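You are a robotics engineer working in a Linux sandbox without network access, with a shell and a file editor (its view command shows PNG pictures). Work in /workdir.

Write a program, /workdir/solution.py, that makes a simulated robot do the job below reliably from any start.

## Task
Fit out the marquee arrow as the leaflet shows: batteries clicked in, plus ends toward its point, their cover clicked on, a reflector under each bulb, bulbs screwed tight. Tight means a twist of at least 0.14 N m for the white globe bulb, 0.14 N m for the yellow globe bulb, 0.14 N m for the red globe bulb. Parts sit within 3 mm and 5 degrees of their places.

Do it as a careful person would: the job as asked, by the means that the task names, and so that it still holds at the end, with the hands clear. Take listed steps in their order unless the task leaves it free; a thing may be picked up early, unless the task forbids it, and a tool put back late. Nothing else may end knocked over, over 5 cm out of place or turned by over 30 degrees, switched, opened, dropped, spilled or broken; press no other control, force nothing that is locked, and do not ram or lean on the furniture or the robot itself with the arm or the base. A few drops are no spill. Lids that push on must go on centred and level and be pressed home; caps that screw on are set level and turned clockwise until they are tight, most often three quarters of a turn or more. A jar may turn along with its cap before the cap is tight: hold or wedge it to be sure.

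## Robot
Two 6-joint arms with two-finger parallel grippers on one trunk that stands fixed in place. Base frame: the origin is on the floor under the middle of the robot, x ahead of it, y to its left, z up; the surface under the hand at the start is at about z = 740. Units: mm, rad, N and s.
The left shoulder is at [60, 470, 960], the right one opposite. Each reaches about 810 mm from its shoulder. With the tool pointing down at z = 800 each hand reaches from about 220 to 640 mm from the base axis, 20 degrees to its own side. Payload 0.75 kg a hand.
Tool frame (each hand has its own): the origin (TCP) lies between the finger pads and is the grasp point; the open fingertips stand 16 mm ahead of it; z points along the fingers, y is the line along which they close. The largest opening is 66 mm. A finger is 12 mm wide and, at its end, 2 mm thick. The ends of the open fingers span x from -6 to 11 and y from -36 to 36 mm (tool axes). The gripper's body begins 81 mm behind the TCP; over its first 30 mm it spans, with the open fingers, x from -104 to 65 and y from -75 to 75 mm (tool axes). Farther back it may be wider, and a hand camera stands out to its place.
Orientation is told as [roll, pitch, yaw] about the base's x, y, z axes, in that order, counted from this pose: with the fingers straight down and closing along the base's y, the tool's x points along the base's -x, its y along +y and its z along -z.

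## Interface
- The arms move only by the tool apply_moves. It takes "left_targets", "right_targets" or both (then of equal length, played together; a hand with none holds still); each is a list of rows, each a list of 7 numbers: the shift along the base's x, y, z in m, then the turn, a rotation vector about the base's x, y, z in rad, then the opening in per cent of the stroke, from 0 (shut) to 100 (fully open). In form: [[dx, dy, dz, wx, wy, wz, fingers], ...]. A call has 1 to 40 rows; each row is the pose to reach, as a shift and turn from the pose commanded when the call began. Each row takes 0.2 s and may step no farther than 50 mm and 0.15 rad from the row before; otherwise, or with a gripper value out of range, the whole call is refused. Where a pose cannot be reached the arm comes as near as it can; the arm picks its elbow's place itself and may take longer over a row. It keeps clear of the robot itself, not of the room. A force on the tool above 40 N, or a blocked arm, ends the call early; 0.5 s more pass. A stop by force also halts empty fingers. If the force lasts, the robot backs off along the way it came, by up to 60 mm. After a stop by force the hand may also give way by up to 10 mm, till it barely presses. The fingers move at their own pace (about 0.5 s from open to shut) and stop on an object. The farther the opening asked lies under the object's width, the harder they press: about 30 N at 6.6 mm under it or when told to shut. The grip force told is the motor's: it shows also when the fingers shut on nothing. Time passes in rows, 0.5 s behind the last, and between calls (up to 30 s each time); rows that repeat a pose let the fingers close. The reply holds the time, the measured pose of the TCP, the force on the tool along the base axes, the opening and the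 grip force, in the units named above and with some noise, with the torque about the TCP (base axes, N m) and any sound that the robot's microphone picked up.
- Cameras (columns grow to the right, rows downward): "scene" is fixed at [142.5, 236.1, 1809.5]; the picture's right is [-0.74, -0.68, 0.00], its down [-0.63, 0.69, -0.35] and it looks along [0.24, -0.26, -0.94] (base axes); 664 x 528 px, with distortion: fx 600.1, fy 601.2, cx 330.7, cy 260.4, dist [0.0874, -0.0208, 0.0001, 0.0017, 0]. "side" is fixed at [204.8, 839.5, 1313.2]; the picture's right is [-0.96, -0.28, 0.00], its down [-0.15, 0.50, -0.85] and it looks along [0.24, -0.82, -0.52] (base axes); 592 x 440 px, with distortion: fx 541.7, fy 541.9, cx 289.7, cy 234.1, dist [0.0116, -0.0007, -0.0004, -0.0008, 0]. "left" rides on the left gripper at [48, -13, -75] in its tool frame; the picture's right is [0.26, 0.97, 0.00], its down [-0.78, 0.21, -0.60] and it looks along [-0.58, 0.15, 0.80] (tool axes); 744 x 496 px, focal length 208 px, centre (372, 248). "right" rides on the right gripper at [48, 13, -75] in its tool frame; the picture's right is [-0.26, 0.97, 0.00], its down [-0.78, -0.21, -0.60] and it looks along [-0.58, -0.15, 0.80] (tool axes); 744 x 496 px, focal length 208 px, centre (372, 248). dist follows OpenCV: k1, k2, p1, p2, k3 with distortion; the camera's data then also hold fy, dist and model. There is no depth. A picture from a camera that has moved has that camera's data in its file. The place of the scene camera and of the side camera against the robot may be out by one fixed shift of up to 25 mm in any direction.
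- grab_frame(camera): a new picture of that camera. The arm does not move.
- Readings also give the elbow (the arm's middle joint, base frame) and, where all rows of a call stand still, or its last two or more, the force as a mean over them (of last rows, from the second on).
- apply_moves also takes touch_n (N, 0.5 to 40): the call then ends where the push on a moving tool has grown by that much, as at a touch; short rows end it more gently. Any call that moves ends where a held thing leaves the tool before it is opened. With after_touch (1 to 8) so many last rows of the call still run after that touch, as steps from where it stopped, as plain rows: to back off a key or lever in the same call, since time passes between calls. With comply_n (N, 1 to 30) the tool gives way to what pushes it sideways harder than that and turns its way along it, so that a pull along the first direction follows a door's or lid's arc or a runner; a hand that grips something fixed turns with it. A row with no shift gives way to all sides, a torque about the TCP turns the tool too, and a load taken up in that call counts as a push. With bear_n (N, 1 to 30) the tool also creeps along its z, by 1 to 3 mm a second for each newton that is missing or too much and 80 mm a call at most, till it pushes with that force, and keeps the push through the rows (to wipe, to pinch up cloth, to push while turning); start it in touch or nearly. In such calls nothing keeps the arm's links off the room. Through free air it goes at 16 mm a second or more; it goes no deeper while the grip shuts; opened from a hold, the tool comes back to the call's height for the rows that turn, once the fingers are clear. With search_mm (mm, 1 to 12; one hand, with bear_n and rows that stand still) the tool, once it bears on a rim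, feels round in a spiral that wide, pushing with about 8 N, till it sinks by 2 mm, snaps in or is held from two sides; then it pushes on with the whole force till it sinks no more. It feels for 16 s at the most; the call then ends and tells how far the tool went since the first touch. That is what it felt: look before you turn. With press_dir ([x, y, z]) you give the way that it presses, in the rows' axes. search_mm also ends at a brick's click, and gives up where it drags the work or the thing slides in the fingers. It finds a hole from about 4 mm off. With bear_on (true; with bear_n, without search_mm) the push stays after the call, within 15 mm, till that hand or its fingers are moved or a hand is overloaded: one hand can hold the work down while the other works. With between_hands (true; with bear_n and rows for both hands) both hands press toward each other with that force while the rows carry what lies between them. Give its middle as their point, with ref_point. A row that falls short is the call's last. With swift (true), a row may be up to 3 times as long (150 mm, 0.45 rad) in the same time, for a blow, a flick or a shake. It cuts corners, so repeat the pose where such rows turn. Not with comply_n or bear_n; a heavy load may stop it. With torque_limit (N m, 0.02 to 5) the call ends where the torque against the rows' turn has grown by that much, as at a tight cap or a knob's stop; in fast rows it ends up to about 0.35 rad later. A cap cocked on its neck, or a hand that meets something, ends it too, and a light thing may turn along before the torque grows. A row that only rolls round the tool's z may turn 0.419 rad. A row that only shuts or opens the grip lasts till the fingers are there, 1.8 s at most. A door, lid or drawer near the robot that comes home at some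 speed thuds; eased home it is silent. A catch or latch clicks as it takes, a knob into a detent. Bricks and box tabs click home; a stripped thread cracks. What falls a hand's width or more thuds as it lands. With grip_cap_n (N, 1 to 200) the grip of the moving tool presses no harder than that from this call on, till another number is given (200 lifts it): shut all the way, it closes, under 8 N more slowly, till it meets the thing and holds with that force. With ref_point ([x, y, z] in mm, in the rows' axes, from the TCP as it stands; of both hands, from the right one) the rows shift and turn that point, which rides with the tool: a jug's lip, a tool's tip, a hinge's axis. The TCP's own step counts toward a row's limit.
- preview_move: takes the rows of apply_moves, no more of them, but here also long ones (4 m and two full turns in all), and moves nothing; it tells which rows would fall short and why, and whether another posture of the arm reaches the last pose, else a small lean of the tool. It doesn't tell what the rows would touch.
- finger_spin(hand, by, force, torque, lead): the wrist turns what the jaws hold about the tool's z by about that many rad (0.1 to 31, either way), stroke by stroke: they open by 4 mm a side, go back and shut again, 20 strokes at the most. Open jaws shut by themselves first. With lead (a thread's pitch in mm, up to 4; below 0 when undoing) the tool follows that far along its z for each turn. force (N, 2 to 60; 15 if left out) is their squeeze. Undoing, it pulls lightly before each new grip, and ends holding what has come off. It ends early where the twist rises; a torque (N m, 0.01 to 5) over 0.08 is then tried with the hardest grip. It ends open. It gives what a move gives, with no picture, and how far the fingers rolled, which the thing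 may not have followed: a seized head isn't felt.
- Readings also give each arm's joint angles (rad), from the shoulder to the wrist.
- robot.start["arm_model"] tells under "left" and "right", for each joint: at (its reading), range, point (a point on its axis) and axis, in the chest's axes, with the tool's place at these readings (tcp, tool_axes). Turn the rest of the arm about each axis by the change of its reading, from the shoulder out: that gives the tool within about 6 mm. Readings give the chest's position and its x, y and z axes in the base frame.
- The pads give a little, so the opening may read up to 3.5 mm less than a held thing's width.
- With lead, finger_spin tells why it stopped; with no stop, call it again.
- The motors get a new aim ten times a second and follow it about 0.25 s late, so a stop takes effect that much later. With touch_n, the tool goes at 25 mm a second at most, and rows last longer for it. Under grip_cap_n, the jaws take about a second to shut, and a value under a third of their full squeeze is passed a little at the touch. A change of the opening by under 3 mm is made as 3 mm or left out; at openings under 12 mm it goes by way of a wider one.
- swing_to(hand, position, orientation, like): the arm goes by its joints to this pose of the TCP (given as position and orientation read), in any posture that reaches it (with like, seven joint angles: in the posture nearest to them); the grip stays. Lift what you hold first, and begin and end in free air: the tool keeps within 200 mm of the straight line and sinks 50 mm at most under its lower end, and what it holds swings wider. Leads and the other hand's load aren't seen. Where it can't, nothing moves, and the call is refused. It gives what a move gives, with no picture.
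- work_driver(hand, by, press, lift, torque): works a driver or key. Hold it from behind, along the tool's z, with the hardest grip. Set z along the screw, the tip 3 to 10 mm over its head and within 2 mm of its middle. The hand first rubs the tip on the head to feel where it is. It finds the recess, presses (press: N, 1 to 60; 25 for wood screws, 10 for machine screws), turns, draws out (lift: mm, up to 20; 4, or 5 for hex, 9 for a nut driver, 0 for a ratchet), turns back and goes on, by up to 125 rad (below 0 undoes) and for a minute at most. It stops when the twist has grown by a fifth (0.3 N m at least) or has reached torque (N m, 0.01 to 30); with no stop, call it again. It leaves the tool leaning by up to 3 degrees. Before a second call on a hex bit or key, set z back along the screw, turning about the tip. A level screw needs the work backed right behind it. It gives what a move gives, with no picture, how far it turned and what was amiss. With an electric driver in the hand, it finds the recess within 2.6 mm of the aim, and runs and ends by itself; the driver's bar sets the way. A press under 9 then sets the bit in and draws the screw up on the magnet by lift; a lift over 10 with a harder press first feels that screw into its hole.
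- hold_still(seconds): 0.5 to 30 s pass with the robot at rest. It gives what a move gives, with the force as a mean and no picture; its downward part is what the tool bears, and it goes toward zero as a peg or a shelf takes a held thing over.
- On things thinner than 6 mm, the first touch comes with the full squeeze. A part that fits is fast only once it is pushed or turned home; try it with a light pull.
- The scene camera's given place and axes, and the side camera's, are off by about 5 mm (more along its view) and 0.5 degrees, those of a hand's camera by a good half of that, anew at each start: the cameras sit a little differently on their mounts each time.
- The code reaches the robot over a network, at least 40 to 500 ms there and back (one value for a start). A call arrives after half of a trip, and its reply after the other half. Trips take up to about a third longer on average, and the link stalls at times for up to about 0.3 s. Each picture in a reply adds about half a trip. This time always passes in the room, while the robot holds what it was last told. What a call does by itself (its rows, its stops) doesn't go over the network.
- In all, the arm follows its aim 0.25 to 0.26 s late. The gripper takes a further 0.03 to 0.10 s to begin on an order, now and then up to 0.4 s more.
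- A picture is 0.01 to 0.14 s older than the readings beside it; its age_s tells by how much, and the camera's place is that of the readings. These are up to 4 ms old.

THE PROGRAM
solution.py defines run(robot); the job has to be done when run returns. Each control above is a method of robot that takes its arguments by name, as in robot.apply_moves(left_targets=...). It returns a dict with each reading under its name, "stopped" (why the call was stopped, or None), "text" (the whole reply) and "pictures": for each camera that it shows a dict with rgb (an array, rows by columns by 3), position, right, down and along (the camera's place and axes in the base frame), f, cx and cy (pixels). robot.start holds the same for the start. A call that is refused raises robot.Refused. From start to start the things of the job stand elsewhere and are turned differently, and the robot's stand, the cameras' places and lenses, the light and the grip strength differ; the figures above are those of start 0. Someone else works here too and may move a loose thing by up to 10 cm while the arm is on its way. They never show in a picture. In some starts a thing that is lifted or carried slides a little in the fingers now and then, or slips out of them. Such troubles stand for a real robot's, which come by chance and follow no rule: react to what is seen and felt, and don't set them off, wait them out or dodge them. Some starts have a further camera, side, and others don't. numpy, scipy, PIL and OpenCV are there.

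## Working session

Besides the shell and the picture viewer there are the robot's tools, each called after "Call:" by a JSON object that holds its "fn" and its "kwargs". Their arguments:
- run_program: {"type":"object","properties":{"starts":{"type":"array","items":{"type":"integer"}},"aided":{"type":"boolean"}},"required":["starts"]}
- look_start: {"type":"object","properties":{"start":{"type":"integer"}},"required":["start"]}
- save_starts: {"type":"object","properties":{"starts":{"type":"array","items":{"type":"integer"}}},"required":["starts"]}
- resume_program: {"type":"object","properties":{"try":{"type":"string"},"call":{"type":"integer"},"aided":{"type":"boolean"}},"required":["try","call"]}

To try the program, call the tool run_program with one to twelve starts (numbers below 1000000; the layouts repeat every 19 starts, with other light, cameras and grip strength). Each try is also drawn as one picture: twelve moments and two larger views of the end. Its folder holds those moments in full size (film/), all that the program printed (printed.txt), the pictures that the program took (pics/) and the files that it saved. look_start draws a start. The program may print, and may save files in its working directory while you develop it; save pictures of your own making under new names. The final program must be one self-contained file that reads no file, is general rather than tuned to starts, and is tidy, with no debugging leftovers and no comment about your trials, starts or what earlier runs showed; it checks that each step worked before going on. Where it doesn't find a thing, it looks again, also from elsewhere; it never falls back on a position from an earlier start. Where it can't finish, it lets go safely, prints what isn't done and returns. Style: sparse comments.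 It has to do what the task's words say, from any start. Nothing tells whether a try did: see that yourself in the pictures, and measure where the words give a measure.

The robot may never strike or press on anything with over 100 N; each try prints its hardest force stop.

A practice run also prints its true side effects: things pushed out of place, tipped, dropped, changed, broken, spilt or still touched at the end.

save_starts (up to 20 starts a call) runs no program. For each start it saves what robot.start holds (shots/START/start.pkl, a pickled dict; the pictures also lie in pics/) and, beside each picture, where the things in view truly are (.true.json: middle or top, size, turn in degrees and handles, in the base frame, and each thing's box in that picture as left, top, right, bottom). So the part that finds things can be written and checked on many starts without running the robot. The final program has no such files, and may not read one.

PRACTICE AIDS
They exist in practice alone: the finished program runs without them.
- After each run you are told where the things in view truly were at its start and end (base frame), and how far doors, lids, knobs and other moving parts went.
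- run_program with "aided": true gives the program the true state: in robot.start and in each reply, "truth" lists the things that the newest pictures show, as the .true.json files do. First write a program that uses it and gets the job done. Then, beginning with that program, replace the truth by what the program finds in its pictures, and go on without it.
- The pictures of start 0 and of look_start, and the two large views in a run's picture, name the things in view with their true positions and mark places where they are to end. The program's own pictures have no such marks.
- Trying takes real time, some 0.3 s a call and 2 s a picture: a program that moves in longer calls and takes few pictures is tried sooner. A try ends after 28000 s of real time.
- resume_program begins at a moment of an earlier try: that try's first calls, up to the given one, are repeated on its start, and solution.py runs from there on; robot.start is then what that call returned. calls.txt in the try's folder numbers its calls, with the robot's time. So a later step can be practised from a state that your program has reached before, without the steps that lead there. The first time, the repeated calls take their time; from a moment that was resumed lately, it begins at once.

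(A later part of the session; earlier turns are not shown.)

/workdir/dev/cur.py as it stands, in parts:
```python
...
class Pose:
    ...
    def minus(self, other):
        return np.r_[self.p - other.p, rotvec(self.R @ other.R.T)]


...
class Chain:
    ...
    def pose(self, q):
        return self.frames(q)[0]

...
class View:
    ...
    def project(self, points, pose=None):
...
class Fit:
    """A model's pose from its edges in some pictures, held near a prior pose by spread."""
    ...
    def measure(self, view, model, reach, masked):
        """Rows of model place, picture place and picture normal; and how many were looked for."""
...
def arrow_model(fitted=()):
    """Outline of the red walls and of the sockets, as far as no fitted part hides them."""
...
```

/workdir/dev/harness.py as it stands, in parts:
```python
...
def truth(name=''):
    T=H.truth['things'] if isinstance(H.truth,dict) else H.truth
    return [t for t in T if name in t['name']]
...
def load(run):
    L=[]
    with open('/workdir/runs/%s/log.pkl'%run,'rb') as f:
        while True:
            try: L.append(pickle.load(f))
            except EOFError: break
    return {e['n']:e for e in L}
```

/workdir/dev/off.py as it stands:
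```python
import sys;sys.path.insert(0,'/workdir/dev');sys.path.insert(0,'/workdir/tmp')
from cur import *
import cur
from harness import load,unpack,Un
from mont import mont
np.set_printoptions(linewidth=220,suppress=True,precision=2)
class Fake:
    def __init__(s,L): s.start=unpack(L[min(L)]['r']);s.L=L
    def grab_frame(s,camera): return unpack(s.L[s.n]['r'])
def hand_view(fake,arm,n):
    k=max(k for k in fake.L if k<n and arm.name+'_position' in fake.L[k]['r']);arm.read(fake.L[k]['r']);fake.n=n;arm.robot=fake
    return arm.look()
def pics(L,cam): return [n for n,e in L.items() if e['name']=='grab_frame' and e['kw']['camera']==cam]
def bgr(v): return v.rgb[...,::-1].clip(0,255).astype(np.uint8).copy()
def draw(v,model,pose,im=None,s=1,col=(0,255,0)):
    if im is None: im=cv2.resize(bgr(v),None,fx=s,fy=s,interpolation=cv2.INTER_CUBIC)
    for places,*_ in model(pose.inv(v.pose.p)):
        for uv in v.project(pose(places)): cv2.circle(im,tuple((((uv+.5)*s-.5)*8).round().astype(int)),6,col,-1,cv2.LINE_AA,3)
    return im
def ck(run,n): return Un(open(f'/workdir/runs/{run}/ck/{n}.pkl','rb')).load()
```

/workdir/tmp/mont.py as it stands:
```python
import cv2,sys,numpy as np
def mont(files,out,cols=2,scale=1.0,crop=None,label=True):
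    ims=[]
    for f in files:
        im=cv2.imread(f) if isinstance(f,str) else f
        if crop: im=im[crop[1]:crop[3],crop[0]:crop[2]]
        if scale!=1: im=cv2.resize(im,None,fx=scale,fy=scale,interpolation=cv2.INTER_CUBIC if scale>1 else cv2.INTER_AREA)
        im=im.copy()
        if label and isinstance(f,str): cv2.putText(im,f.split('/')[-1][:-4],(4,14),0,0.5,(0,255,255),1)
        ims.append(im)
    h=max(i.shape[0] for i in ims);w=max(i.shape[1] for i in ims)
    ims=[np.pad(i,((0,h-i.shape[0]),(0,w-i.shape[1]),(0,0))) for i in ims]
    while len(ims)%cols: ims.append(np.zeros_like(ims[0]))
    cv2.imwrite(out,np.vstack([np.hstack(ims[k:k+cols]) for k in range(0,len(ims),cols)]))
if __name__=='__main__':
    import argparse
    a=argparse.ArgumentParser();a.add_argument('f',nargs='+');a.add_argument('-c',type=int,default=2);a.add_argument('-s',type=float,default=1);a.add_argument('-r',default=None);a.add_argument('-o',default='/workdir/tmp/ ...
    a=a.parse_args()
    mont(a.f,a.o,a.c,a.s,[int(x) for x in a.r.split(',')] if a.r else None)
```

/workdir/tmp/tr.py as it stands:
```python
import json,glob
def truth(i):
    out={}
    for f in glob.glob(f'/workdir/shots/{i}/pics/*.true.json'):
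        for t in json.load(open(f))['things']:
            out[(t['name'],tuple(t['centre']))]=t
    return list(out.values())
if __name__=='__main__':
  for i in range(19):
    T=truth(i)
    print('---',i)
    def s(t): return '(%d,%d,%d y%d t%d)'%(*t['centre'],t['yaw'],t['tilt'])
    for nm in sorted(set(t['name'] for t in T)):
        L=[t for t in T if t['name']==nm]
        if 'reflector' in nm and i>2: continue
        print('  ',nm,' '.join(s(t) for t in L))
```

View /workdir/tmp/a.png

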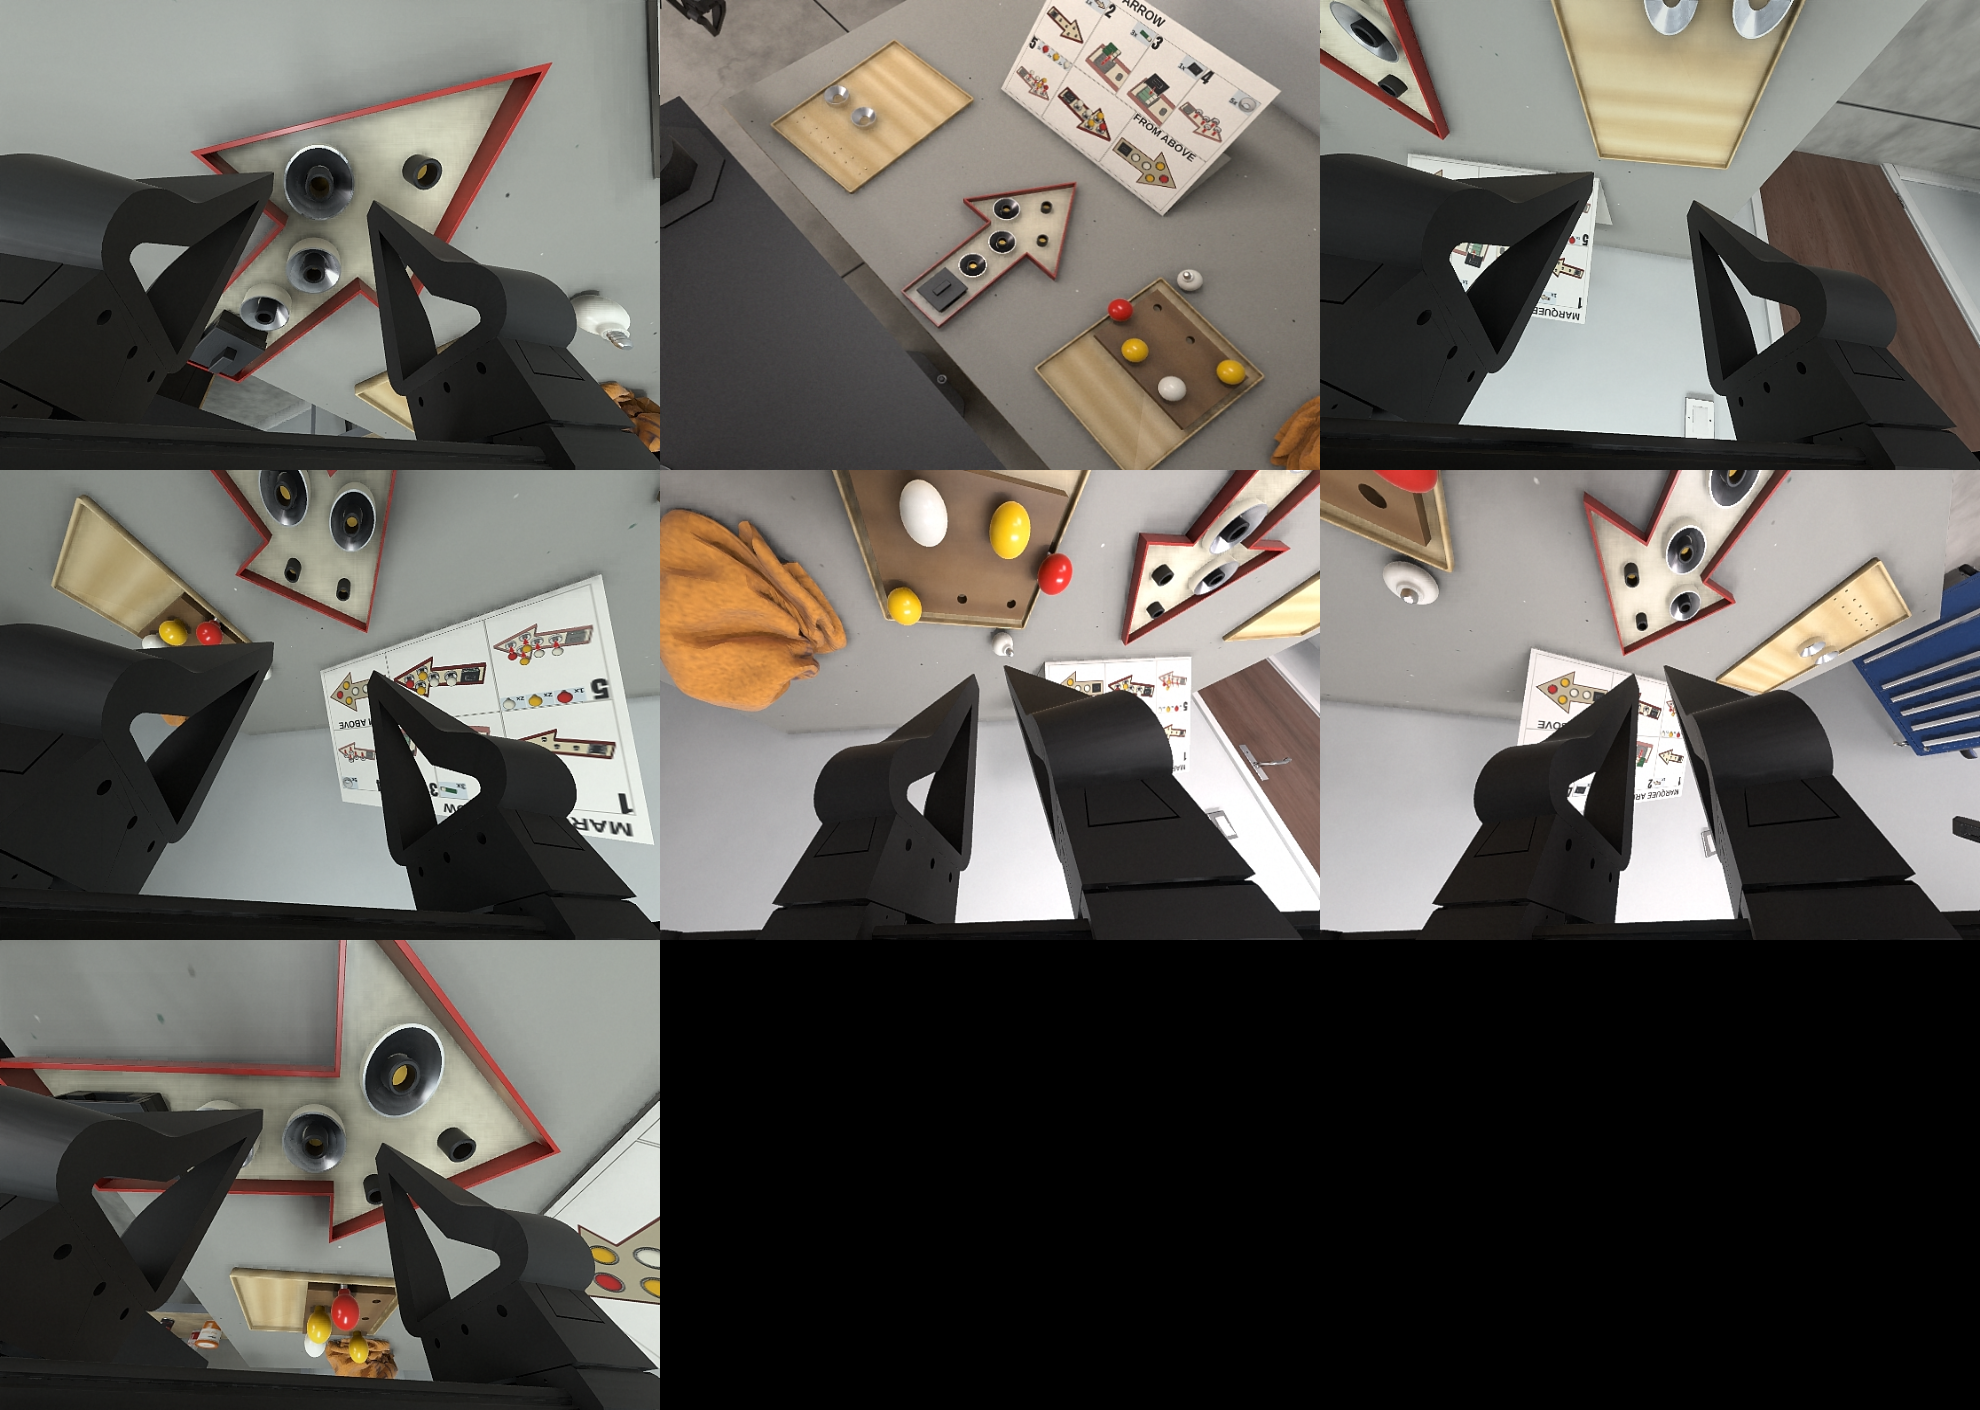

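```bash
cd /workdir && W=200 ./trc 025_start33 | grep -v listed | sed -n '205,262p;300,325p'
```

```text
[385] gripped 38.2 13 [1.39 -0.87 2.]
[387] held [-2.58 -0.26 6.86] [0.68 0.69 -0.25] moved [-0.66 -0.18 0.12 -13.64 52.82 -1.19] 0.724 21 False
[387] put down [348.55 -282.54 770.94] 0.15 [-0.9 0.27 0.35] 1 -3
[394] globe [351.56 -283.25 760.17] from [1.56 -1.25 -3.6] 0.917 33 TRUE [363, -282, 759] y-43 t69
[394] axis [0.34 -0.04 -0.94] 160.3 7.97
[396] globe [350.09 -283.14 760.69] from [-1.47 0.11 0.52] 0.778 28 TRUE [363, -282, 759] y-43 t69
[396] axis [-0.93 0.25 0.28] 73.7 13.1
[396] grasp [348.87 -282.54 764.32] slant 0.58 axis in hand [-0.6 -0.04 -0.8] True
[399] near [-0.54 0.36 -0.28] 0.796 39
[402] gripped 37.7 12.8 [-0.85 0.2 -0.7]
[404] held [0.94 -0.19 4.4] [-0.6 -0.01 -0.8] moved [-0.21 -0.16 -0.48 27.25 -15.8 -20.09] 0.833 30 False
[406] held [1.04 0.02 3.81] [-0.6 -0.01 -0.8] moved [0.1 0.21 -0.59 2.25 8.81 -1.61] 0.657 23 False
[406] arrow [0.93 -0.49 1.04 0.09 0.25 0.78] 0.675 56
[408] held [1.05 -0.08 3.74] [-0.6 -0.01 -0.8] moved [0.01 -0.1 -0.07 -3.04 -3.41 2.11] 0.694 25 False
[408] arrow [0.15 0.16 0.89 0.16 0.5 0.02] 0.687 57
[412] peck 0 [-1.35 0.47 10.54] [-0.1 0.2 6.6] 
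[417] peck 1 [-0.45 -0.65 10.3] [-3. -6.6 5.7] 
[418] turn 1.68 0.804 [0.78 -8.53 -7.82] [3.1 6.5 -4.6] [0.01 -0.02 0.11] 36.7 
[424] arrow [-1.65 0.05 -0.11 0.16 0.11 -1.31] 0.453 48
[424] regrip [2.1 0.09 1.88] 0.306 11 TRUE [275, -6, 786] y-101 t8
[424] TROUBLE the bulb is not in its socket
[424] checkpoint trouble
[428] scene arrow (array([377.62, -29.93, 2.84]), 0.6303191489361702) had [378.21 -29.35 2.84] TRUE [379, -26, 752] y163 t0
[430] globe [274.28 -6.02 793.12] from [10.72 2.66 34.62] 0.889 32 TRUE [275, -6, 786] y-101 t8
[430] axis [-0.61 -0.79 -0.05] 92.7 4.78
[433] globe [274.22 -6.99 794.] from [-0.06 -0.97 0.89] 0.917 33 TRUE [275, -6, 786] y-101 t8
[433] axis [-0.19 -0.32 0.93] 21.6 4.39
[436] globe [274.21 -6.8 794.3] from [-0.08 -0.78 1.18] 0.806 29 TRUE [275, -6, 786] y-101 t8
[436] axis [0.02 0.31 0.95] 18 4.67
[439] globe [274.73 -7.14 792.97] from [0.45 -1.11 -0.15] 0.778 28 TRUE [275, -6, 786] y-101 t8
[439] axis [0.04 -0.42 0.9] 25.2 5.41
[439] grasp [274.28 -6.02 798.12] slant 2e-06 axis in hand [0. 0. -1.] True
[442] near [-0.3 -0.04 0.83] 0.806 29
[445] gripped 36.9 13.3 [-0.19 -0.49 -1.3]
[447] held [-0.69 0.09 4.27] [0.12 -0. -0.99] moved [-0.16 0.13 0.57 -0.01 -119.97 -0.] 0.92 23 True
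[449] held [-0.33 -0.04 3.63] [0.12 -0. -0.99] moved [0.36 -0.13 -0.64 -0. 0.05 -0.] 0.792 19 False
[449] arrow [0.45 0.73 -0.02 0.28 -0.11 -0.16] 0.642 61
[451] held [-0.28 0.05 3.55] [0.12 -0. -0.99] moved [0.04 0.08 -0.08 -0. 0. -0.] 0.875 21 False
[451] arrow [-0.81 -0.3 -0.17 -0.01 -0.75 0.84] 0.591 52
[455] peck 0 [0.33 -1.37 12.16] [-2.7 -3.5 6.2] 
[460] peck 1 [0.3 -1.36 11.98] [-0.3 -0.5 8.8] 
[464] peck 2 [-0.29 -1.27 12.04] [-1.1 -1.3 6.9] 
[466] held [-0.31 0.03 3.5] [0.12 -0. -0.99] moved [-0.02 -0.02 -0.06 -0. 0.01 -0.] 0.875 21 False
[466] arrow [-0.26 -0.18 -0.57 -0. -0.43 1.66] 0.629 56
[470] peck 3 [-0.09 -2.28 12.47] [-1.9 -1.1 9.] 
[475] peck 4 [0.61 0.35 11.99] [-1.9 -4.4 7.2] 
[480] peck 5 [-1.26 0.4 11.98] [0. -0.8 8.8] 
[482] held [-0.36 0.06 3.4] [0.12 -0. -0.99] moved [-0.06 0.03 -0.09 -0. -0.01 -0.] 0.958 23 False
[482] arrow [0.03 0.39 -0.56 -0.08 -0.58 -1.49] 0.575 50
[484] peck 6 [0.62 -3.62 12.95] [-2.3 -4.5 5.9] 
[486] peck 7 [-0.02 0.92 11.49] [-0.7 -0.7 6.9] 
[491] peck 8 [-1.55 -1.66 12.26] [-1.1 -1.4 8.] 
[493] held [-0.48 0.09 3.23] [0.12 -0. -0.99] moved [-0.12 0.03 -0.17 0. 0.04 0.] 0.875 21 False
[493] arrow [-0.23 0.03 -0.42 -0.23 -0.7 0.05] 0.576 49
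[497] peck 9 [2.01 -1.76 12.49] [0. -1.4 7.4] 
[499] peck 10 [-0.55 1.03 10.02] [-1.4 -2.7 5.] 
[502] turn 6 5.81 [0.32 -0.12 -3.35] [4.9 9.4 -1.5] [-0.03 0.1 0.11] 36.4 
[510] arrow [0.13 0.6 1.6 -0.57 -0.47 -0.23] 0.476 49
[610] turn 5.86 1.73 [-0.07 1.14 -1.05] [1.6 3.1 0.4] [-0.08 0.07 -0.32] 37.4 
[617] tighten [-0.43 -0.17 -0.01 0.2 0.23 0.23 0.22 0.42] 0.11 -1.03 
[621] arrow [0.14 -0.41 -0.13 0.25 -0.19 -2.45] 0.511 68
[621] seated yellow 3 [0.01 0.03 0.05 -0. 0. 0.] 0.944 34 TRUE [332, 24, 781] y-71 t0
[621] checkpoint ('yellow', 2)
[623] globe [535.45 -382.38 781.82] from [-0.56 -0.77 -2.18] 0.917 33 TRUE [541, -377, 775] y94 t0
[623] grasp [535.45 -382.38 786.82] slant 2e-06 axis in hand [0. 0. -1.] True
[626] near [0.19 0.24 -0.43] 0.778 28
[632] gripped 38.5 16.3 [1.39 0.87 2.47]
[634] held [1.69 -0.02 6.95] [-0.01 -0. -1.] moved [0.07 0.41 -0.51 0. -0.04 -0.] 0.88 22 False
[637] held [1.84 0.03 6.47] [-0.01 -0. -1.] moved [0.16 0.05 -0.49 -0.01 -0.01 -0.01] 0.92 23 False
[637] arrow [-0.06 0.08 -0.25 0.21 -0.49 -1.65] 0.566 56
[639] held [1.89 -0.01 6.47] [-0.01 -0. -1.] moved [0.04 -0.04 0. 0. 0.01 0.] 0.88 22 False
[639] arrow [0.01 -0.09 -0.13 0.11 -0.59 2.46] 0.609 53
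[642] peck 0 [0.25 0.41 7.21] [-0.4 1.3 5.6] 
[645] turn 5.86 5.72 [0.09 -0.3 -3.31] [4.4 6.5 -3.3] [-0.04 -0.12 0.06] 36.9 
[651] arrow [-0.2 -0.6 -0.06 0.46 -0.41 2.29] 0.414 46
[651] TROUBLE the arrow is not where it was
[651] checkpoint trouble
[655] scene arrow (array([373.76, -38.73, 2.89]), 0.6456043956043956) had [374.33 -37.43 2.89] TRUE [375, -35, 752] y166 t0
[660] arrow [1.21 0.59 0.16 -0.12 -0.09 0.96] 0.405 45
[660] TROUBLE the arrow is not where it was
[660] checkpoint trouble
[664] scene arrow (array([373.94, -38.8 , 2.89]), 0.6181318681318682) had [373.76 -38.73 2.89] TRUE [375, -35, 752] y166 t0
[669] arrow [0.8 0.6 0.35 0.16 -0.24 0.3] 0.416 47
[669] TROUBLE the arrow is not where it was
```

```bash
cd /workdir && for s in 19 21 25 26 28 29 33 34; do W=200 ./trc 025_start$s | grep -B1 "TROUBLE the arrow is not" | grep -v TROUB | grep -v "^--" | sed "s/^/$s /" | head -5; done; cat tmp/t_list.py; ls shots | wc -l; ls shots | tr '\n' ' '; cat dev/shots.py
```

```text
19 [228] arrow [-0.21 -1.24 1.38 0.22 -0.81 -15.79] 0.293 34
19 [661] arrow [-0.44 -0.46 0.06 0.11 0.09 -8.9] 0.047 7
19 [712] arrow [0.43 1.58 0. 0.68 -1.93 -1.25] 0.425 91
21 [150] arrow [-2.34 -0.13 0.33 -0.02 -0.22 4.77] 0.21 13
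26 [620] arrow [-0.12 0.32 -0.56 -2.14 0.26 0.05] 0.448 81
33 [521] arrow [-0.02 0.23 2.04 0.05 0.39 -1.52] 0.388 38
33 [651] arrow [-0.2 -0.6 -0.06 0.46 -0.41 2.29] 0.414 46
33 [660] arrow [1.21 0.59 0.16 -0.12 -0.09 0.96] 0.405 45
33 [669] arrow [0.8 0.6 0.35 0.16 -0.24 0.3] 0.416 47
33 [678] arrow [0.95 0.54 -0.05 0.15 -0.24 1.99] 0.395 45
from shots import *
import sys
NM={'white':'white g','yellow':'yellow g','red':'red g','battery':'green b','reflector':'silver','cover':'cover'}
def tjob(i):
    B,v,_=tbench(i);J=Job(FR(i));J.bench=B
    for h in J.hands: h.bench=B
    J.list_parts(J.survey(v,B.arrow));return J
def truejob(i):
    J=tjob(i);B=J.bench;B.loose=[]
    for t in truth(i):
        for k,n in NM.items():
            if n in t['name']:
                c=np.array(t['centre']);y=np.radians(t['yaw']);g=B.ground_at(c)
                if k in BULBS:
                    tl=np.radians(t['tilt']);ax=rot_z(y)@rot_y(tl)@UP
                    pose=Pose(c+9*ax,rot_z(y)@rot_y(tl))
                elif k=='battery': pose=flat(*c[:2],y,TRAY_FLOOR+7)*LYING
                else: pose=flat(*c[:2],y,TRAY_FLOOR)
                B.loose.append(Part(k,pose,pose.p+UP))
    return J
if __name__=='__main__':
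  for i in range(19):
    t=time.time();J=tjob(i);out=[]
    for p in J.bench.loose:
        T=[t for t in truth(i) if NM[p.kind] in t['name']]
        e=min([norm((np.array(t['centre'])-p.pose.p)[:2]) for t in T],default=999)
        out.append('%s%s%.0f/%.1f'%('!!' if e>14 else '',p.kind[:3],e,p.score))
    print(i,len(out),' '.join(out),'%.1fs'%(time.time()-t))
19
0 1 10 11 12 13 14 15 16 17 18 2 3 4 5 6 7 8 9 from off import *
import pickle,json,time
from tr import truth
def shot(i,cam='scene'): return View(pickle.load(open(f'/workdir/shots/{i}/start.pkl','rb'))['pictures'][cam])
def tarrow(i):
    t=[t for t in truth(i) if 'red marquee' in t['name']][0];return flat(*t['centre'][:2],np.radians(t['yaw']),ARROW_FOOT)
def reg(i):
    import os
    f=f'/workdir/tmp/reg{i}.pkl'
    v=shot(i)
    if not os.path.exists(f): pickle.dump(tarrow(i)*find_arrow(v).pose.inv*v.pose,open(f,'wb'))
    v.pose=pickle.load(open(f,'rb'));return v
class FR:
    def __init__(s,i): s.start=pickle.load(open(f'/workdir/shots/{i}/start.pkl','rb'))
def tbench(i):
    v=reg(i);A=tarrow(i);TR=pickle.load(open('/workdir/tmp/trays.pkl','rb'))[i]
    rg=np.vstack([segment(a+out*22,b+out*22,out,12,'')[0] for a,b,_,out in walls()])
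    s=Survey(v,np.median(sample(v.rgb,v.project(A(rg))),0))
    B=Bench(A,TR,s.clutter())
    for t in truth(i):
        if 'globe' in t['name'] and t['centre'][2]!=775: B.loose.append(Part(t['name'].split()[0],Pose(np.array(t['centre'])+[0,0,4])))
    return B,v,[Arm(FR(i),h) for h in('left','right')]
px=lambda p:cells(p).round().astype(np.int32)
```

```bash
cd /workdir && cat > tmp/a.py <<'E'
from off import *
import glob
def job_at(run,n):
    k=min([int(f.split('/')[-1][:-4]) for f in glob.glob(f'runs/{run}/ck/*.pkl')],key=lambda k:abs(k-n) if k>=n else 1e3+n-k)
    return ck(run,k)
ims=[]
for run,n in [('025_start33',651),('025_start33',424),('025_start19',228),('025_start19',661),('025_start19',712),('025_start26',620)]:
    L=load(run);F=Fake(L);J=job_at(run,n)
    h=J.hands[L[n]['kw']['camera']=='right'];v=hand_view(F,h,n)
    m=arrow_model(J.bench.fitted)
    f=Fit([v],m,J.bench.arrow,[6, 6, 1, 0.003, 0.003, 0.04], (10, 6, 4, 3, 2))
    print(run,n,f.score,f.count,f.pose.minus(J.bench.arrow))
    im=bgr(v)
    pts,_=f.measure(v,m,2,True)
    draw(v,m,f.pose,im,col=(255,0,255))
    uv=v.project(f.pose(pts[:,:3]));ok=np.abs(((uv-pts[:,3:5])*pts[:,5:]).sum(1))<0.8
    for u in uv[ok]: cv2.circle(im,tuple(u.round().astype(int)),1,(0,255,0),-1)
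    ims.append(im)
mont(ims,'tmp/a.png',2)
E
./py tmp/a.py
```

```text
025_start33 651 0.4144144144144144 46 [-0.2  -0.6  -0.06  0.   -0.    0.  ]
025_start33 424 0.49056603773584906 52 [-0.04  0.06 -0.04  0.   -0.    0.  ]
025_start19 228 0.24305555555555555 35 [-0.25 -1.24  1.31  0.   -0.   -0.02]
025_start19 661 0.04697986577181208 7 [-0.44 -0.46  0.06  0.    0.   -0.01]
025_start19 712 0.4252336448598131 91 [ 0.43  1.58  0.    0.   -0.   -0.  ]
025_start26 620 0.4336734693877551 85 [-0.1   0.35 -0.56 -0.    0.    0.  ]
```

View /workdir/tmp/a.png

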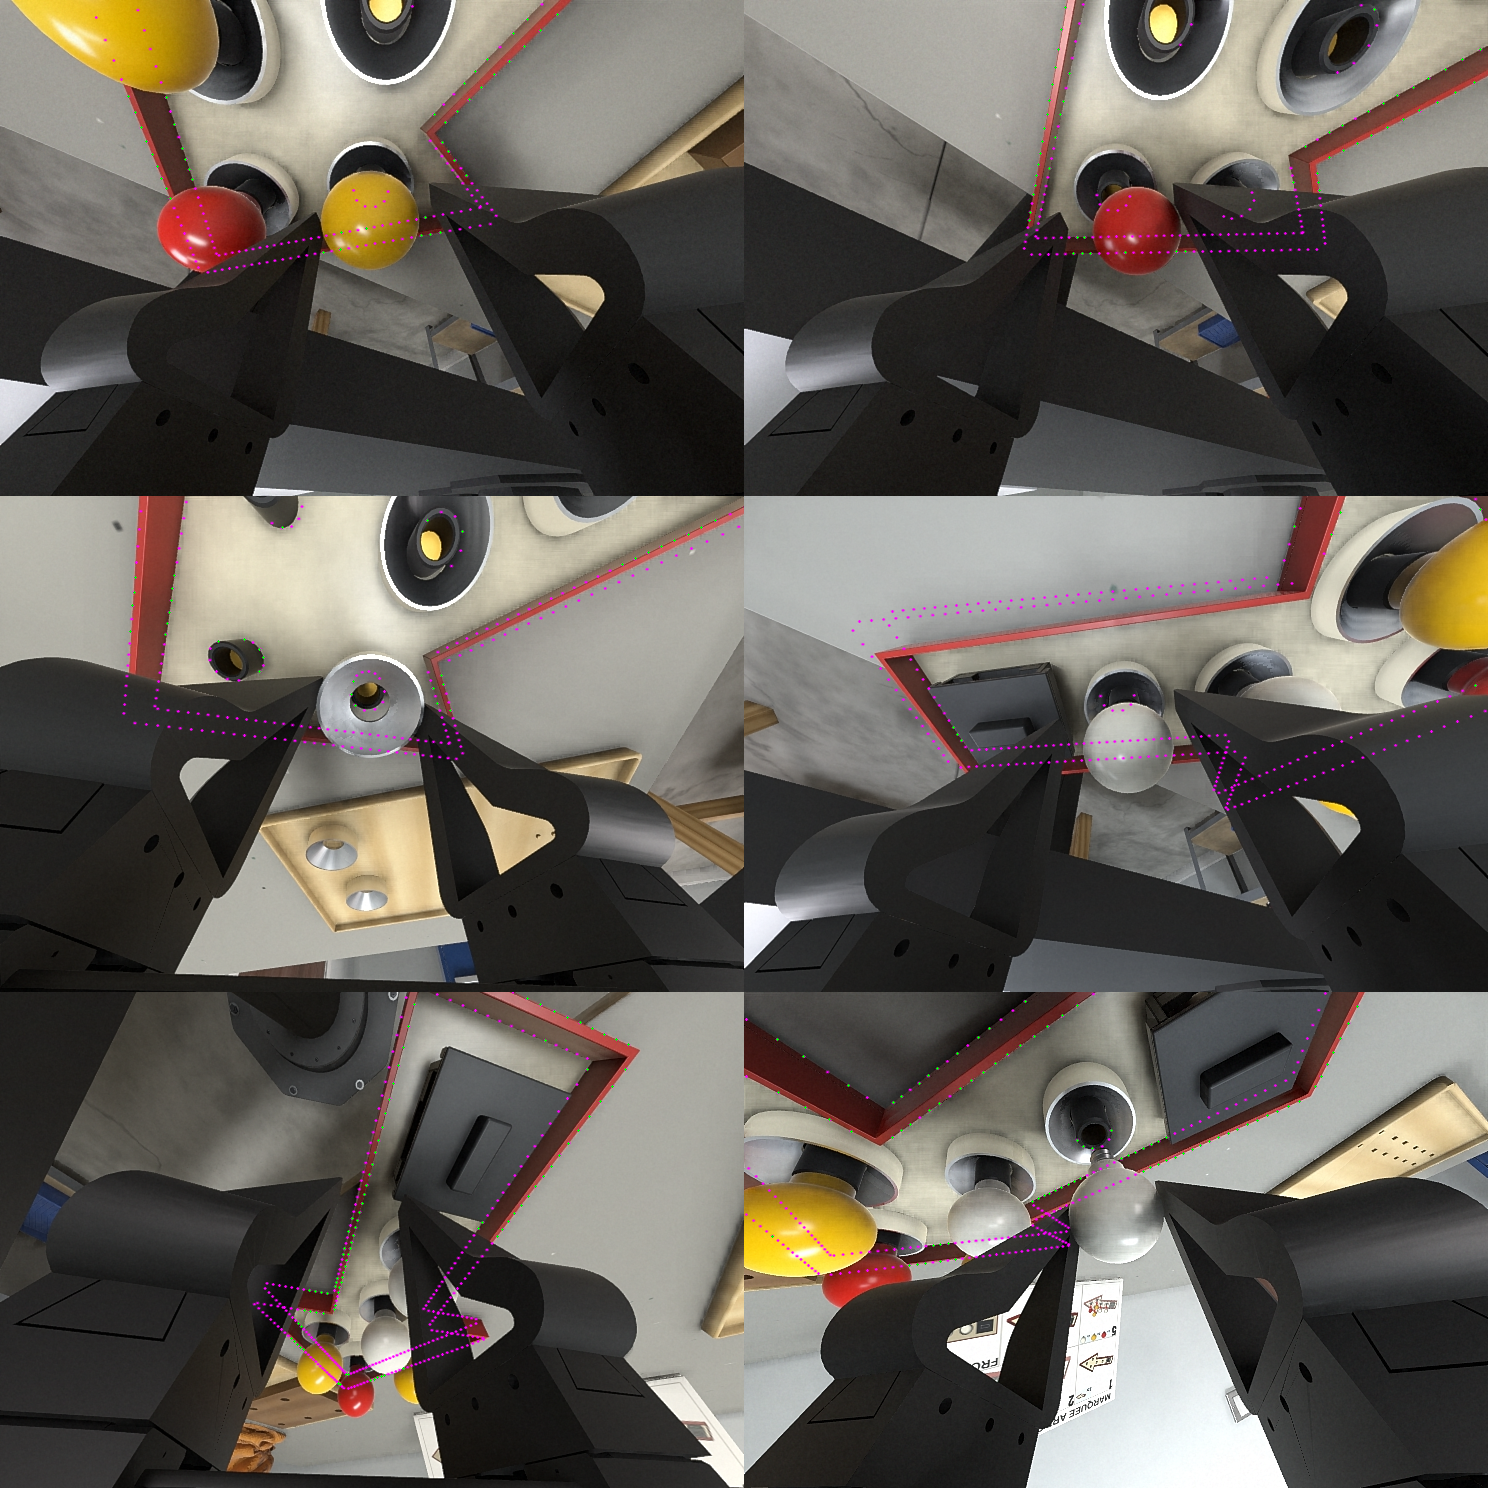

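```bash
cd /workdir && W=190 ./trc 025_start29 | grep -v listed > tmp/r1.txt; grep -n TROUBLE tmp/r1.txt; n=$(grep -n "TROUBLE the bulb is not in" tmp/r1.txt | head -1 | cut -d: -f1); sed -n "$((n-32)),$((n+32))p" tmp/r1.txt
```

```text
78:[151] TROUBLE the battery is not seen in the hand
82:[156] TROUBLE the battery is not seen in the hand
234:[428] TROUBLE the bulb is not in its socket
375:[781] TROUBLE the white is not seen in the hand
378:[784] TROUBLE the white cannot be put in as it is held
380:[784] TROUBLE there is no room to put the white down
383:[785] TROUBLE the white cannot be put in as it is held
385:[785] TROUBLE there is no room to put the white down
388:[786] TROUBLE the white cannot be put in as it is held
390:[786] TROUBLE there is no room to put the white down
393:[787] TROUBLE the white cannot be put in as it is held
395:[787] TROUBLE there is no room to put the white down
[368] scene arrow (array([450.98, 31.03, -2.01]), 0.7068062827225131) had [452.06 30.8 -2.02] TRUE [453, 31, 752] y-115 t0
[370] inspect reflector [606.85 323.73 743.91] [0. -0. 1.] from [1.16 -0.18 -0.09] 1 54 TRUE [607, 323, 752] y90 t0
[370] grasp [605.72 324.13 768.2] slant 0.448 axis in hand [-0.43 0. -0.9] True
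[373] near [0.44 -0.12 -0.06] 0.944 51
[378] gripped 46.8 9.8 [0.91 -0.08 0.49]
[380] held [10.27 0.1 22.41] [-0.43 0. -0.9] moved [-0.31 0.37 -0.01 1.13 -2.56 -0.55] 0.791 34 False
[382] held [10.57 0.05 21.93] [-0.44 0. -0.9] moved [0.3 -0.04 -0.48 0.07 4.45 -0.03] 0.81 34 False
[382] arrow [0.5 0.87 -0.13 1.35 1.82 -0.7] 0.771 128
[384] held [10.87 0.04 21.42] [-0.44 0. -0.9] moved [0.3 -0.02 -0.51 -0.24 4.62 0.11] 0.833 35 False
[384] arrow [0.27 -0.12 -0.04 0.06 2.58 -1.91] 0.669 101
[388] peck 0 [0.85 0.57 15.07] [1. 0.4 3.6] 
[389] set [0.21 -0.93 0.88] [0.9 -1.5 1.5]
[393] arrow [-0.15 -0.2 -0.09 0.81 2.04 1.54] 0.712 126
[393] seated reflector 4 [0.03 -0.78 -0.25 -1.89 3.11 0.02] 0.833 60 TRUE [406, -72, 753] y74 t0
[393] checkpoint ('red', 4)
[396] globe [626.3 -304.68 783.57] from [4.64 0.96 -0.43] 0.944 34 TRUE [628, -305, 775] y90 t0
[396] grasp [625.58 -304.87 788.51] slant 0.15 axis in hand [-0.15 0. -0.99] True
[399] near [0.53 0.26 -0.53] 0.969 31
[402] gripped 37.2 16.1 [0.68 0.73 0.35]
[404] held [0.35 -0.04 4.84] [0.1 0.01 -1.] moved [-0.54 0.53 -0.37 0. -250. 0.] 0.958 23 True
[407] held [0.69 0.01 4.15] [0.1 0.01 -1.] moved [0.33 0.05 -0.69 -0.01 0.04 -0.01] 0.826 19 False
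[407] arrow [-0.01 0.74 0.03 0.39 -0.4 0.53] 0.718 94
[409] held [0.64 -0.01 4.35] [0.34 0.01 -0.94] moved [-0.05 -0.02 0.2 -0. -249.96 0.] 0.875 21 True
[409] arrow [-0.03 0.19 0.19 0.42 -0.07 1.33] 0.722 91
[413] held [0.33 0.03 4.95] [0.34 0.01 -0.94] moved [-0.31 0.04 0.6 0. 0.05 0.] 0.875 21 False
[413] arrow [-0.1 -0.8 -0.42 -0.08 -0.32 -1.01] 0.717 124
[415] held [0.23 0.08 5.14] [0.34 0.01 -0.94] moved [-0.1 0.06 0.19 -0. 0. -0.] 0.792 19 False
[415] arrow [0. -0.14 -0.41 -0.11 -0.06 0.18] 0.711 123
[419] peck 0 [0.78 0.6 6.86] [-5.9 -5.3 1.6] 
[420] turn 2.65 2.51 [-11.37 2.73 -6.08] [3.5 8.3 -2.1] [0.02 0.15 0.09] 36.9 
[428] arrow [0.11 0.68 0.12 0.69 0.04 1.49] 0.62 88
[428] regrip [1.34 0.1 -0.18] 0.306 11 TRUE [383, -74, 777] y-32 t83
[428] TROUBLE the bulb is not in its socket
[428] checkpoint trouble
[432] scene arrow (array([451.21, 31.12, -2.01]), 0.6968085106382979) had [451.58 32.26 -2.01] TRUE [453, 31, 752] y-115 t0
[434] globe [377.14 -80.09 776.92] from [0.74 0.4 18.42] 0.778 28 TRUE [383, -74, 777] y-32 t83
[434] axis [0.32 0.07 -0.95] 161.0 7.72
[436] globe [375.92 -80.31 776.67] from [-1.22 -0.22 -0.25] 0.75 27 TRUE [383, -74, 777] y-32 t83
[436] axis [-0.55 -0.84 -0.03] 91.7 20.2
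[436] grasp [377.13 -80.13 781.89] slant 2e-06 axis in hand [0.98 -0.21 0.06] False
[439] near [-0.4 0.32 0.11] 0.66 33
[441] gripped 36.4 13 [-1.76 -1.5 -2.75]
[443] held [-2.43 -0.11 3.14] [0.97 -0.22 -0.1] moved [-0.12 0.08 0.9 2.23 167.46 -15.07] 0.897 26 True
[443] put down [444.94 -240.91 766.82] 0.3 [-0.48 -0.79 0.38] 2 -3
[450] globe [455.07 -239.33 759.76] from [9.07 0.67 -3.35] 0.778 28 TRUE [459, -233, 759] y-33 t69
[450] axis [0.52 -0.03 -0.85] 148.5 8.51
[453] globe [453.31 -240.28 761.16] from [-1.76 -0.95 1.4] 0.861 31 TRUE [459, -233, 759] y-33 t69
[453] axis [-0.41 -0.87 0.26] 74.6 16.7
[453] grasp [454.27 -242.33 763.69] slant 0.68 axis in hand [-0.57 -0.17 -0.8] True
[456] near [-0.74 -0.44 0.45] 0.571 28
[461] gripped 36.9 13 [0.13 -0.47 0.06]
[463] held [-0.83 0.22 4.8] [-0.52 -0.16 -0.84] moved [-1.12 0.46 -0.51 4.89 -56.33 -0.34] 0.735 25 False
[465] held [-0.81 0.26 4.99] [-0.52 -0.15 -0.84] moved [0.02 0.05 0.19 4.77 -3.34 -2.57] 0.706 24 False
[465] arrow [0.44 1.6 0.26 -0.93 0.95 -1.28] 0.776 118
[467] held [-0.86 0.31 4.97] [-0.52 -0.15 -0.84] moved [-0.04 0.05 -0.01 2.38 3.04 -1.83] 0.794 27 False
[467] arrow [0.39 -0.02 0.38 -0.74 0.6 0.08] 0.742 112
[471] peck 0 [0.19 -0.82 8.09] [1.7 1.1 4.1] 
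[472] turn 1.82 1.18 [-1.13 -2.47 -2.01] [-12.4 -18.6 8.3] [-0.05 0.07 0.14] 36.9 
[479] arrow [0.17 0.28 0.07 0.73 -0.25 4.79] 0.594 82
[479] regrip [-0.29 -0.05 7.96] 0.853 29 TRUE [407, -70, 789] y8 t0
[486] turn 5.86 5.73 [-1.55 0.09 -3.46] [-0.1 0.2 5.2] [-0.08 0.09 0.14] 36.9 
[492] arrow [-0.7 0.01 0.2 0.6 -0. -4.4] 0.62 85
[492] regrip [-0.26 -0.05 5.12] 0.857 30 TRUE [406, -70, 787] y39 t0
[499] turn 5.86 5.74 [-1.76 -0.21 -3.13] [-6.5 -6.3 3.] [0.13 0.14 0.07] 35.9 
[505] arrow [-0.8 -0.48 -0.01 -0.02 0.43 -0.14] 0.589 76
```

```bash
cd /workdir && sed -n "66,88p;358,381p" tmp/r1.txt; W=190 ./trc 025_start34 | grep -v listed > tmp/r2.txt; grep -n TROUBLE tmp/r2.txt | head -4; n=$(grep -n "TROUBLE" tmp/r2.txt | head -1 | cut -d: -f1); sed -n "$((n-10)),$((n+3))p" tmp/r2.txt; cat runs/025_start29/printed.txt | tail -12
```

```text
[133] press 20 [-0.92 1.46 4.73] [-2.5 4. 19.9] 
[134] press 24 [-1.45 1.65 -0.16] [-0.8 -1.1 18.] 
[135] press 28 [-1.76 1.98 -3.05] [-2.4 1.7 25.] 
[141] peck 2 [-2.03 -0.13 4.74] [-1.5 3.1 1.7] 
[142] press 4 [-1.11 0.22 4.33] [2.4 -2.1 0.3] 
[143] press 8 [-2.66 1.24 1.64] [-0.4 -0.8 2.5] 
[144] press 12 [-3.58 2.73 -2.64] [-3.1 2.5 6.3] 
[145] press 16 [-3.45 2.72 -2.75] [-4.2 4.7 15.7] 
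[146] press 20 [-3.36 2.68 -2.85] [-1.2 1.8 20.4] 
[147] press 24 [-3.36 2.68 -2.85] [-2.5 3.4 20.7] 
[148] press 28 [-4.07 2.29 -6.15] [-0.9 1.3 27.] 
[151] held [-3.16 -0.09 10.67] [-0.96 -0. -0.27] moved [-6.43 -0.15 -2.88 -1.83 -262.68 12.72] 0.37 10 True
[151] TROUBLE the battery is not seen in the hand
[151] checkpoint trouble
[154] scene arrow (array([518.65, 20.7 , -0.45]), 0.6822660098522167) had [518.61 20.11 -0.45] TRUE [520, 19, 752] y-26 t0
[156] held [-3.2 0.11 10.48] [-0.96 0.02 -0.27] moved [-6.47 0.05 -3.07 2.01 -265.79 -14.28] 0.36 9 True
[156] TROUBLE the battery is not seen in the hand
[156] checkpoint trouble
[157] put down [429.14 327.1 765.18] 2e-06 [0.97 -0.25 0.01] 1 -3
[164] scene arrow (array([518.61, 20.79, -0.45]), 0.7118226600985221) had [518.65 20.7 -0.45] TRUE [520, 19, 752] y-26 t0
[166] inspect battery [423.22 327.72 750.68] [0.96 -0.26 0.] from [-0.59 -0.19 -0.32] 0.918 45 TRUE [424, 327, 751] y-15 t0
[166] grasp [426.11 326.93 764.18] slant 0.000348 axis in hand [-1. -0. -0.] True
[169] near [-0.31 -0.1 0.43] 0.714 35
[746] raise 8 2.39 [3.5 -3.1 -13.6]
[748] slid 8 [0.93 -4.92 13.62 -0.02 -0.01 -0.02] [-8.3 14. -5.4] [-0.35 -0.06 -0.21] 3.1
[754] scene arrow (array([472.12, -4.06, -0.18]), 0.6704545454545454) had [475.59 -3.99 -0.17] TRUE [474, -4, 752] y-10 t1
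[754] route [[472.12, -4.06, -0.18], [472.12, -4.06, -0.05], [462.12, -14.06, -0.05]] left (array([-39.92, 45.55, 25.]), 2.0000888986069337e-06) 5 5
[756] arrow [0.83 0.75 -0.75 0.52 -3.66 1.23] 0.559 85
[760] pinch 2.9 [-0.72 0.26 -2.43] TRUE [474, -4, 752] y-10 t1
[761] raise 8 2.49 [7.4 -7.2 -12.9]
[762] slid 8 [-0.12 3.15 2.37 0. 0.01 0.02] [1.6 1.1 -7.5] [0.06 -0.12 0.03] 2.9
[768] scene arrow (array([461.92, -10.2 , -0.03]), 0.6789772727272727) had [462.41 -10.24 -0.04] TRUE [464, -10, 752] y-2 t1
[770] globe [530.9 -147.17 753.7] from [4.46 -5.27 -4.8] 0.861 31 TRUE [533, -148, 762] y87 t180
[770] axis [-0.06 -0.01 -1.] 176.6 10.8
[772] globe [530.81 -147.6 753.52] from [-0.09 -0.43 -0.18] 0.917 33 TRUE [533, -148, 762] y87 t180
[772] axis [-0.01 -0.02 -1.] 178.7 15.3
[772] grasp [530.9 -147.17 758.69] slant 2e-06 axis in hand [0.02 0.01 1.] False
[775] near [-0.03 -0.17 -0.28] 0.759 41
[779] gripped 35.1 12.7 [1.61 0.51 5.34]
[781] held [-5.54 0.01 6.97] [0.03 -0.01 1.] moved [-7.08 -0.77 -3.36 10.59 3.37 -0.36] 0.286 12 True
[781] TROUBLE the white is not seen in the hand
[781] checkpoint trouble
[784] scene arrow (array([461.88, -10.2 , -0.03]), 0.6931818181818182) had [461.92 -10.2 -0.03] TRUE [464, -10, 752] y-2 t1
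[784] TROUBLE the white cannot be put in as it is held
[784] checkpoint trouble
[784] TROUBLE there is no room to put the white down
[784] checkpoint trouble
213:[405] TROUBLE a red cannot be gripped
220:[413] TROUBLE a red cannot be gripped
227:[421] TROUBLE a red cannot be gripped
234:[429] TROUBLE a red cannot be gripped
[393] arrow [0.24 -0.04 0.38 -0.55 -0.93 0.12] 0.705 172
[395] peck 0 [0. 0.02 12.84] [-0.1 -2. 2.3] 
[396] set [-0.31 0.34 1.89] [-0.1 -2. 5.2]
[400] arrow [-0.32 -0.05 0.44 -0.81 -0.45 -0.74] 0.852 230
[400] seated reflector 4 [0.55 0.31 -0.29 -41.95 -5.72 0.1] 0.458 33 TRUE [328, 2, 753] y5 t0
[400] checkpoint ('red', 4)
[403] globe [445.8 -209.77 761.81] from [-0.14 0.93 -0.69] 0.639 23 TRUE [448, -208, 766] y-117 t112
[403] axis [-0.72 -0.59 -0.36] 111.0 9.93
[405] globe [443.78 -210.19 762.16] from [-2.02 -0.42 0.34] 0.667 24 TRUE [448, -208, 766] y-117 t112
[405] axis [-0.72 -0.59 -0.36] 111.0 19.1
[405] TROUBLE a red cannot be gripped
[405] checkpoint trouble
[409] scene arrow (array([434.99, -36.03, 2.77]), 0.6462765957446809) had [435.52 -36.16 2.77] TRUE [432, -39, 752] y158 t0
[411] globe [445.76 -210.01 762.59] from [-4.26 2.72 0.09] 0.75 27 TRUE [448, -208, 766] y-117 t112
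Trying again: the battery is not seen in the hand
Trying again: the bulb is not in its socket
Trying again: the white is not seen in the hand
Trying again: the white cannot be put in as it is held
Trying again: there is no room to put the white down
Trying again: the white cannot be put in as it is held
Trying again: there is no room to put the white down
Trying again: the white cannot be put in as it is held
Trying again: there is no room to put the white down
Trying again: the white cannot be put in as it is held
Trying again: there is no room to put the white down
The right hand could not be cleared: there is no room to put the white down
```

```bash
cd /workdir && cat > tmp/a.py <<'E'
from shots import *
for i in range(19):
    print(i,' | '.join('%s %s y%g t%g'%(t['name'].split()[0],t['centre'],t['yaw'],t['tilt']) for t in truth(i) if ('globe' in t['name'] and (t['centre'][2]!=775 or t['tilt']>3)) or ('globe' not in t['name'] and t['tilt']>3 and 'leaflet' not in t['name'] and 'cloth' not in t['name'])))
L=load('025_start29')
for n in (133,134,135,144):
    print(n,[l for l in L[n]['r']['text'].split('\n') if not l.startswith(('left','right','chest'))], L[n]['r'].keys() if n==133 else '')
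for s in (19,21,25,26,28,29,33,34):
    L=load('025_start%d'%s)
    print(s,[(n,l[:50]) for n in L for l in L[n]['r'].get('text','').split('\n') if 'heard' in l or 'click' in l or 'thud' in l])
E
./py tmp/a.py; sed -n "48,68p" tmp/r1.txt
```

```text
0 white [690.0, -273.0, 755.0] y143 t69
1 red [543.0, -223.0, 755.0] y168 t69
2 white [572.0, -274.0, 773.0] y-58 t0
3 white [649.0, -268.0, 755.0] y-109 t69
4 white [550.0, -263.0, 755.0] y94 t69 | red [627.0, -331.0, 762.0] y160 t112
5 white [345.0, -291.0, 759.0] y-74 t69
6 white [622.0, -233.0, 766.0] y-10 t156 | red [487.0, -204.0, 776.0] y74 t1
7 white [648.0, -305.0, 755.0] y91 t69 | red [555.0, -215.0, 755.0] y69 t69
8 red [625.0, -283.0, 755.0] y-1 t69
9 white [651.0, -500.0, 755.0] y166 t69
10 white [523.0, -165.0, 766.0] y90 t156
11 white [464.0, -154.0, 755.0] y-100 t69 | red [425.0, -225.0, 759.0] y-8 t69
12 white [636.0, -259.0, 755.0] y15 t69
13 white [681.0, -369.0, 755.0] y163 t69
14 red [601.0, -189.0, 755.0] y79 t69
15 white [727.0, -312.0, 755.0] y176 t69 | red [448.0, -208.0, 766.0] y-117 t112
16 red [688.0, -272.0, 755.0] y-170 t69
17 white [362.0, -289.0, 766.0] y-8 t112 | red [537.0, -273.0, 773.0] y-113 t0
18 white [560.0, -434.0, 755.0] y-75 t69
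133 ['time_s: 201.3'] dict_keys(['stopped', 'text', 'time_s', 'left_position', 'left_orientation', 'left_wrist_force', 'left_torque', 'left_width', 'left_grasp_force', 'left_joint angles', 'left_elbow', 'right_position', 'right_orientation', 'right_wrist_force', 'right_torque', 'right_width', 'right_grasp_force', 'right_joint angles', 'right_elbow', "left joints allow a turn about the tool's z of", 'chest position', 'chest axes', 'truth', 'pictures'])
134 ['time_s: 202.3'] 
135 ['time_s: 203.4'] 
144 ['time_s: 213.4'] 
19 [(67, 'heard: snap'), (101, 'heard: snap'), (131, 'heard: snap'), (160, 'heard: snap')]
21 [(108, 'heard: snap')]
25 [(55, 'heard: snap'), (85, 'heard: snap'), (111, 'heard: snap'), (153, 'heard: snap')]
26 [(56, 'heard: snap'), (85, 'heard: snap'), (115, 'heard: snap'), (187, 'heard: snap')]
28 [(86, 'heard: snap'), (111, 'heard: snap'), (140, 'heard: snap'), (164, 'heard: snap')]
29 [(75, 'heard: snap'), (103, 'heard: snap'), (190, 'heard: snap'), (247, 'heard: snap')]
33 [(91, 'heard: snap'), (135, 'heard: snap'), (162, 'heard: snap'), (215, 'heard: snap')]
34 [(86, 'heard: snap'), (134, 'heard: snap'), (162, 'heard: snap'), (242, 'heard: snap')]
[107] arrow [-0.22 0.09 -0.19 0.68 0.34 0.66] 0.84 168
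[107] seated battery 1 [-0.37 0.05 0.3 15.77 32.92 6.16] 0.864 38 TRUE [404, 95, 756] y-26 t2
[107] checkpoint ('battery', 2)
[109] inspect battery [426.28 295.89 751.15] [-0. -1. 0.] from [0.47 -0.04 0.15] 0.816 40 TRUE [427, 295, 751] y-90 t0
[109] grasp [426.28 292.91 764.66] slant 0.0012 axis in hand [-1. -0. -0.] True
[112] near [0.03 0.15 -0.19] 0.714 35
[115] gripped 12.7 32.7 [0.24 -0.23 0.06]
[117] held [3.26 0.09 13.04] [-1. 0.01 -0.] moved [0.1 0.35 -0.54 0.05 -0.22 -11.49] 0.677 21 False
[119] held [2.92 0.01 14.15] [-1. 0.01 -0.02] moved [-0.34 -0.09 1.11 -0.16 -12.12 9.57] 0.576 19 False
[119] arrow [0.2 -0.27 -0.29 0.28 -0.03 0.66] 0.834 141
[121] held [3.27 0.05 13.55] [-1. 0.01 -0.01] moved [0.35 0.05 -0.61 0.04 10.35 -3.64] 0.645 20 False
[121] arrow [-0.13 0.37 -0.29 -0.29 0.32 0.08] 0.762 128
[125] peck 0 [-0.08 1.11 9.52] [-6.3 6.7 5.6] 
[128] peck 1 [-1.45 0.92 9.12] [-2.6 2.7 6.1] 
[129] press 4 [-0.91 1.46 9.02] [-1.8 1.7 1.9] 
[130] press 8 [-0.93 1.43 9.02] [-0.4 -1.1 6.5] 
[131] press 12 [-1.02 1.53 6.53] [1.7 -2.4 7.2] 
[132] press 16 [-1.02 1.53 4.83] [1.2 -2. 13.5] 
[133] press 20 [-0.92 1.46 4.73] [-2.5 4. 19.9] 
[134] press 24 [-1.45 1.65 -0.16] [-0.8 -1.1 18.] 
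[135] press 28 [-1.76 1.98 -3.05] [-2.4 1.7 25.] 
```

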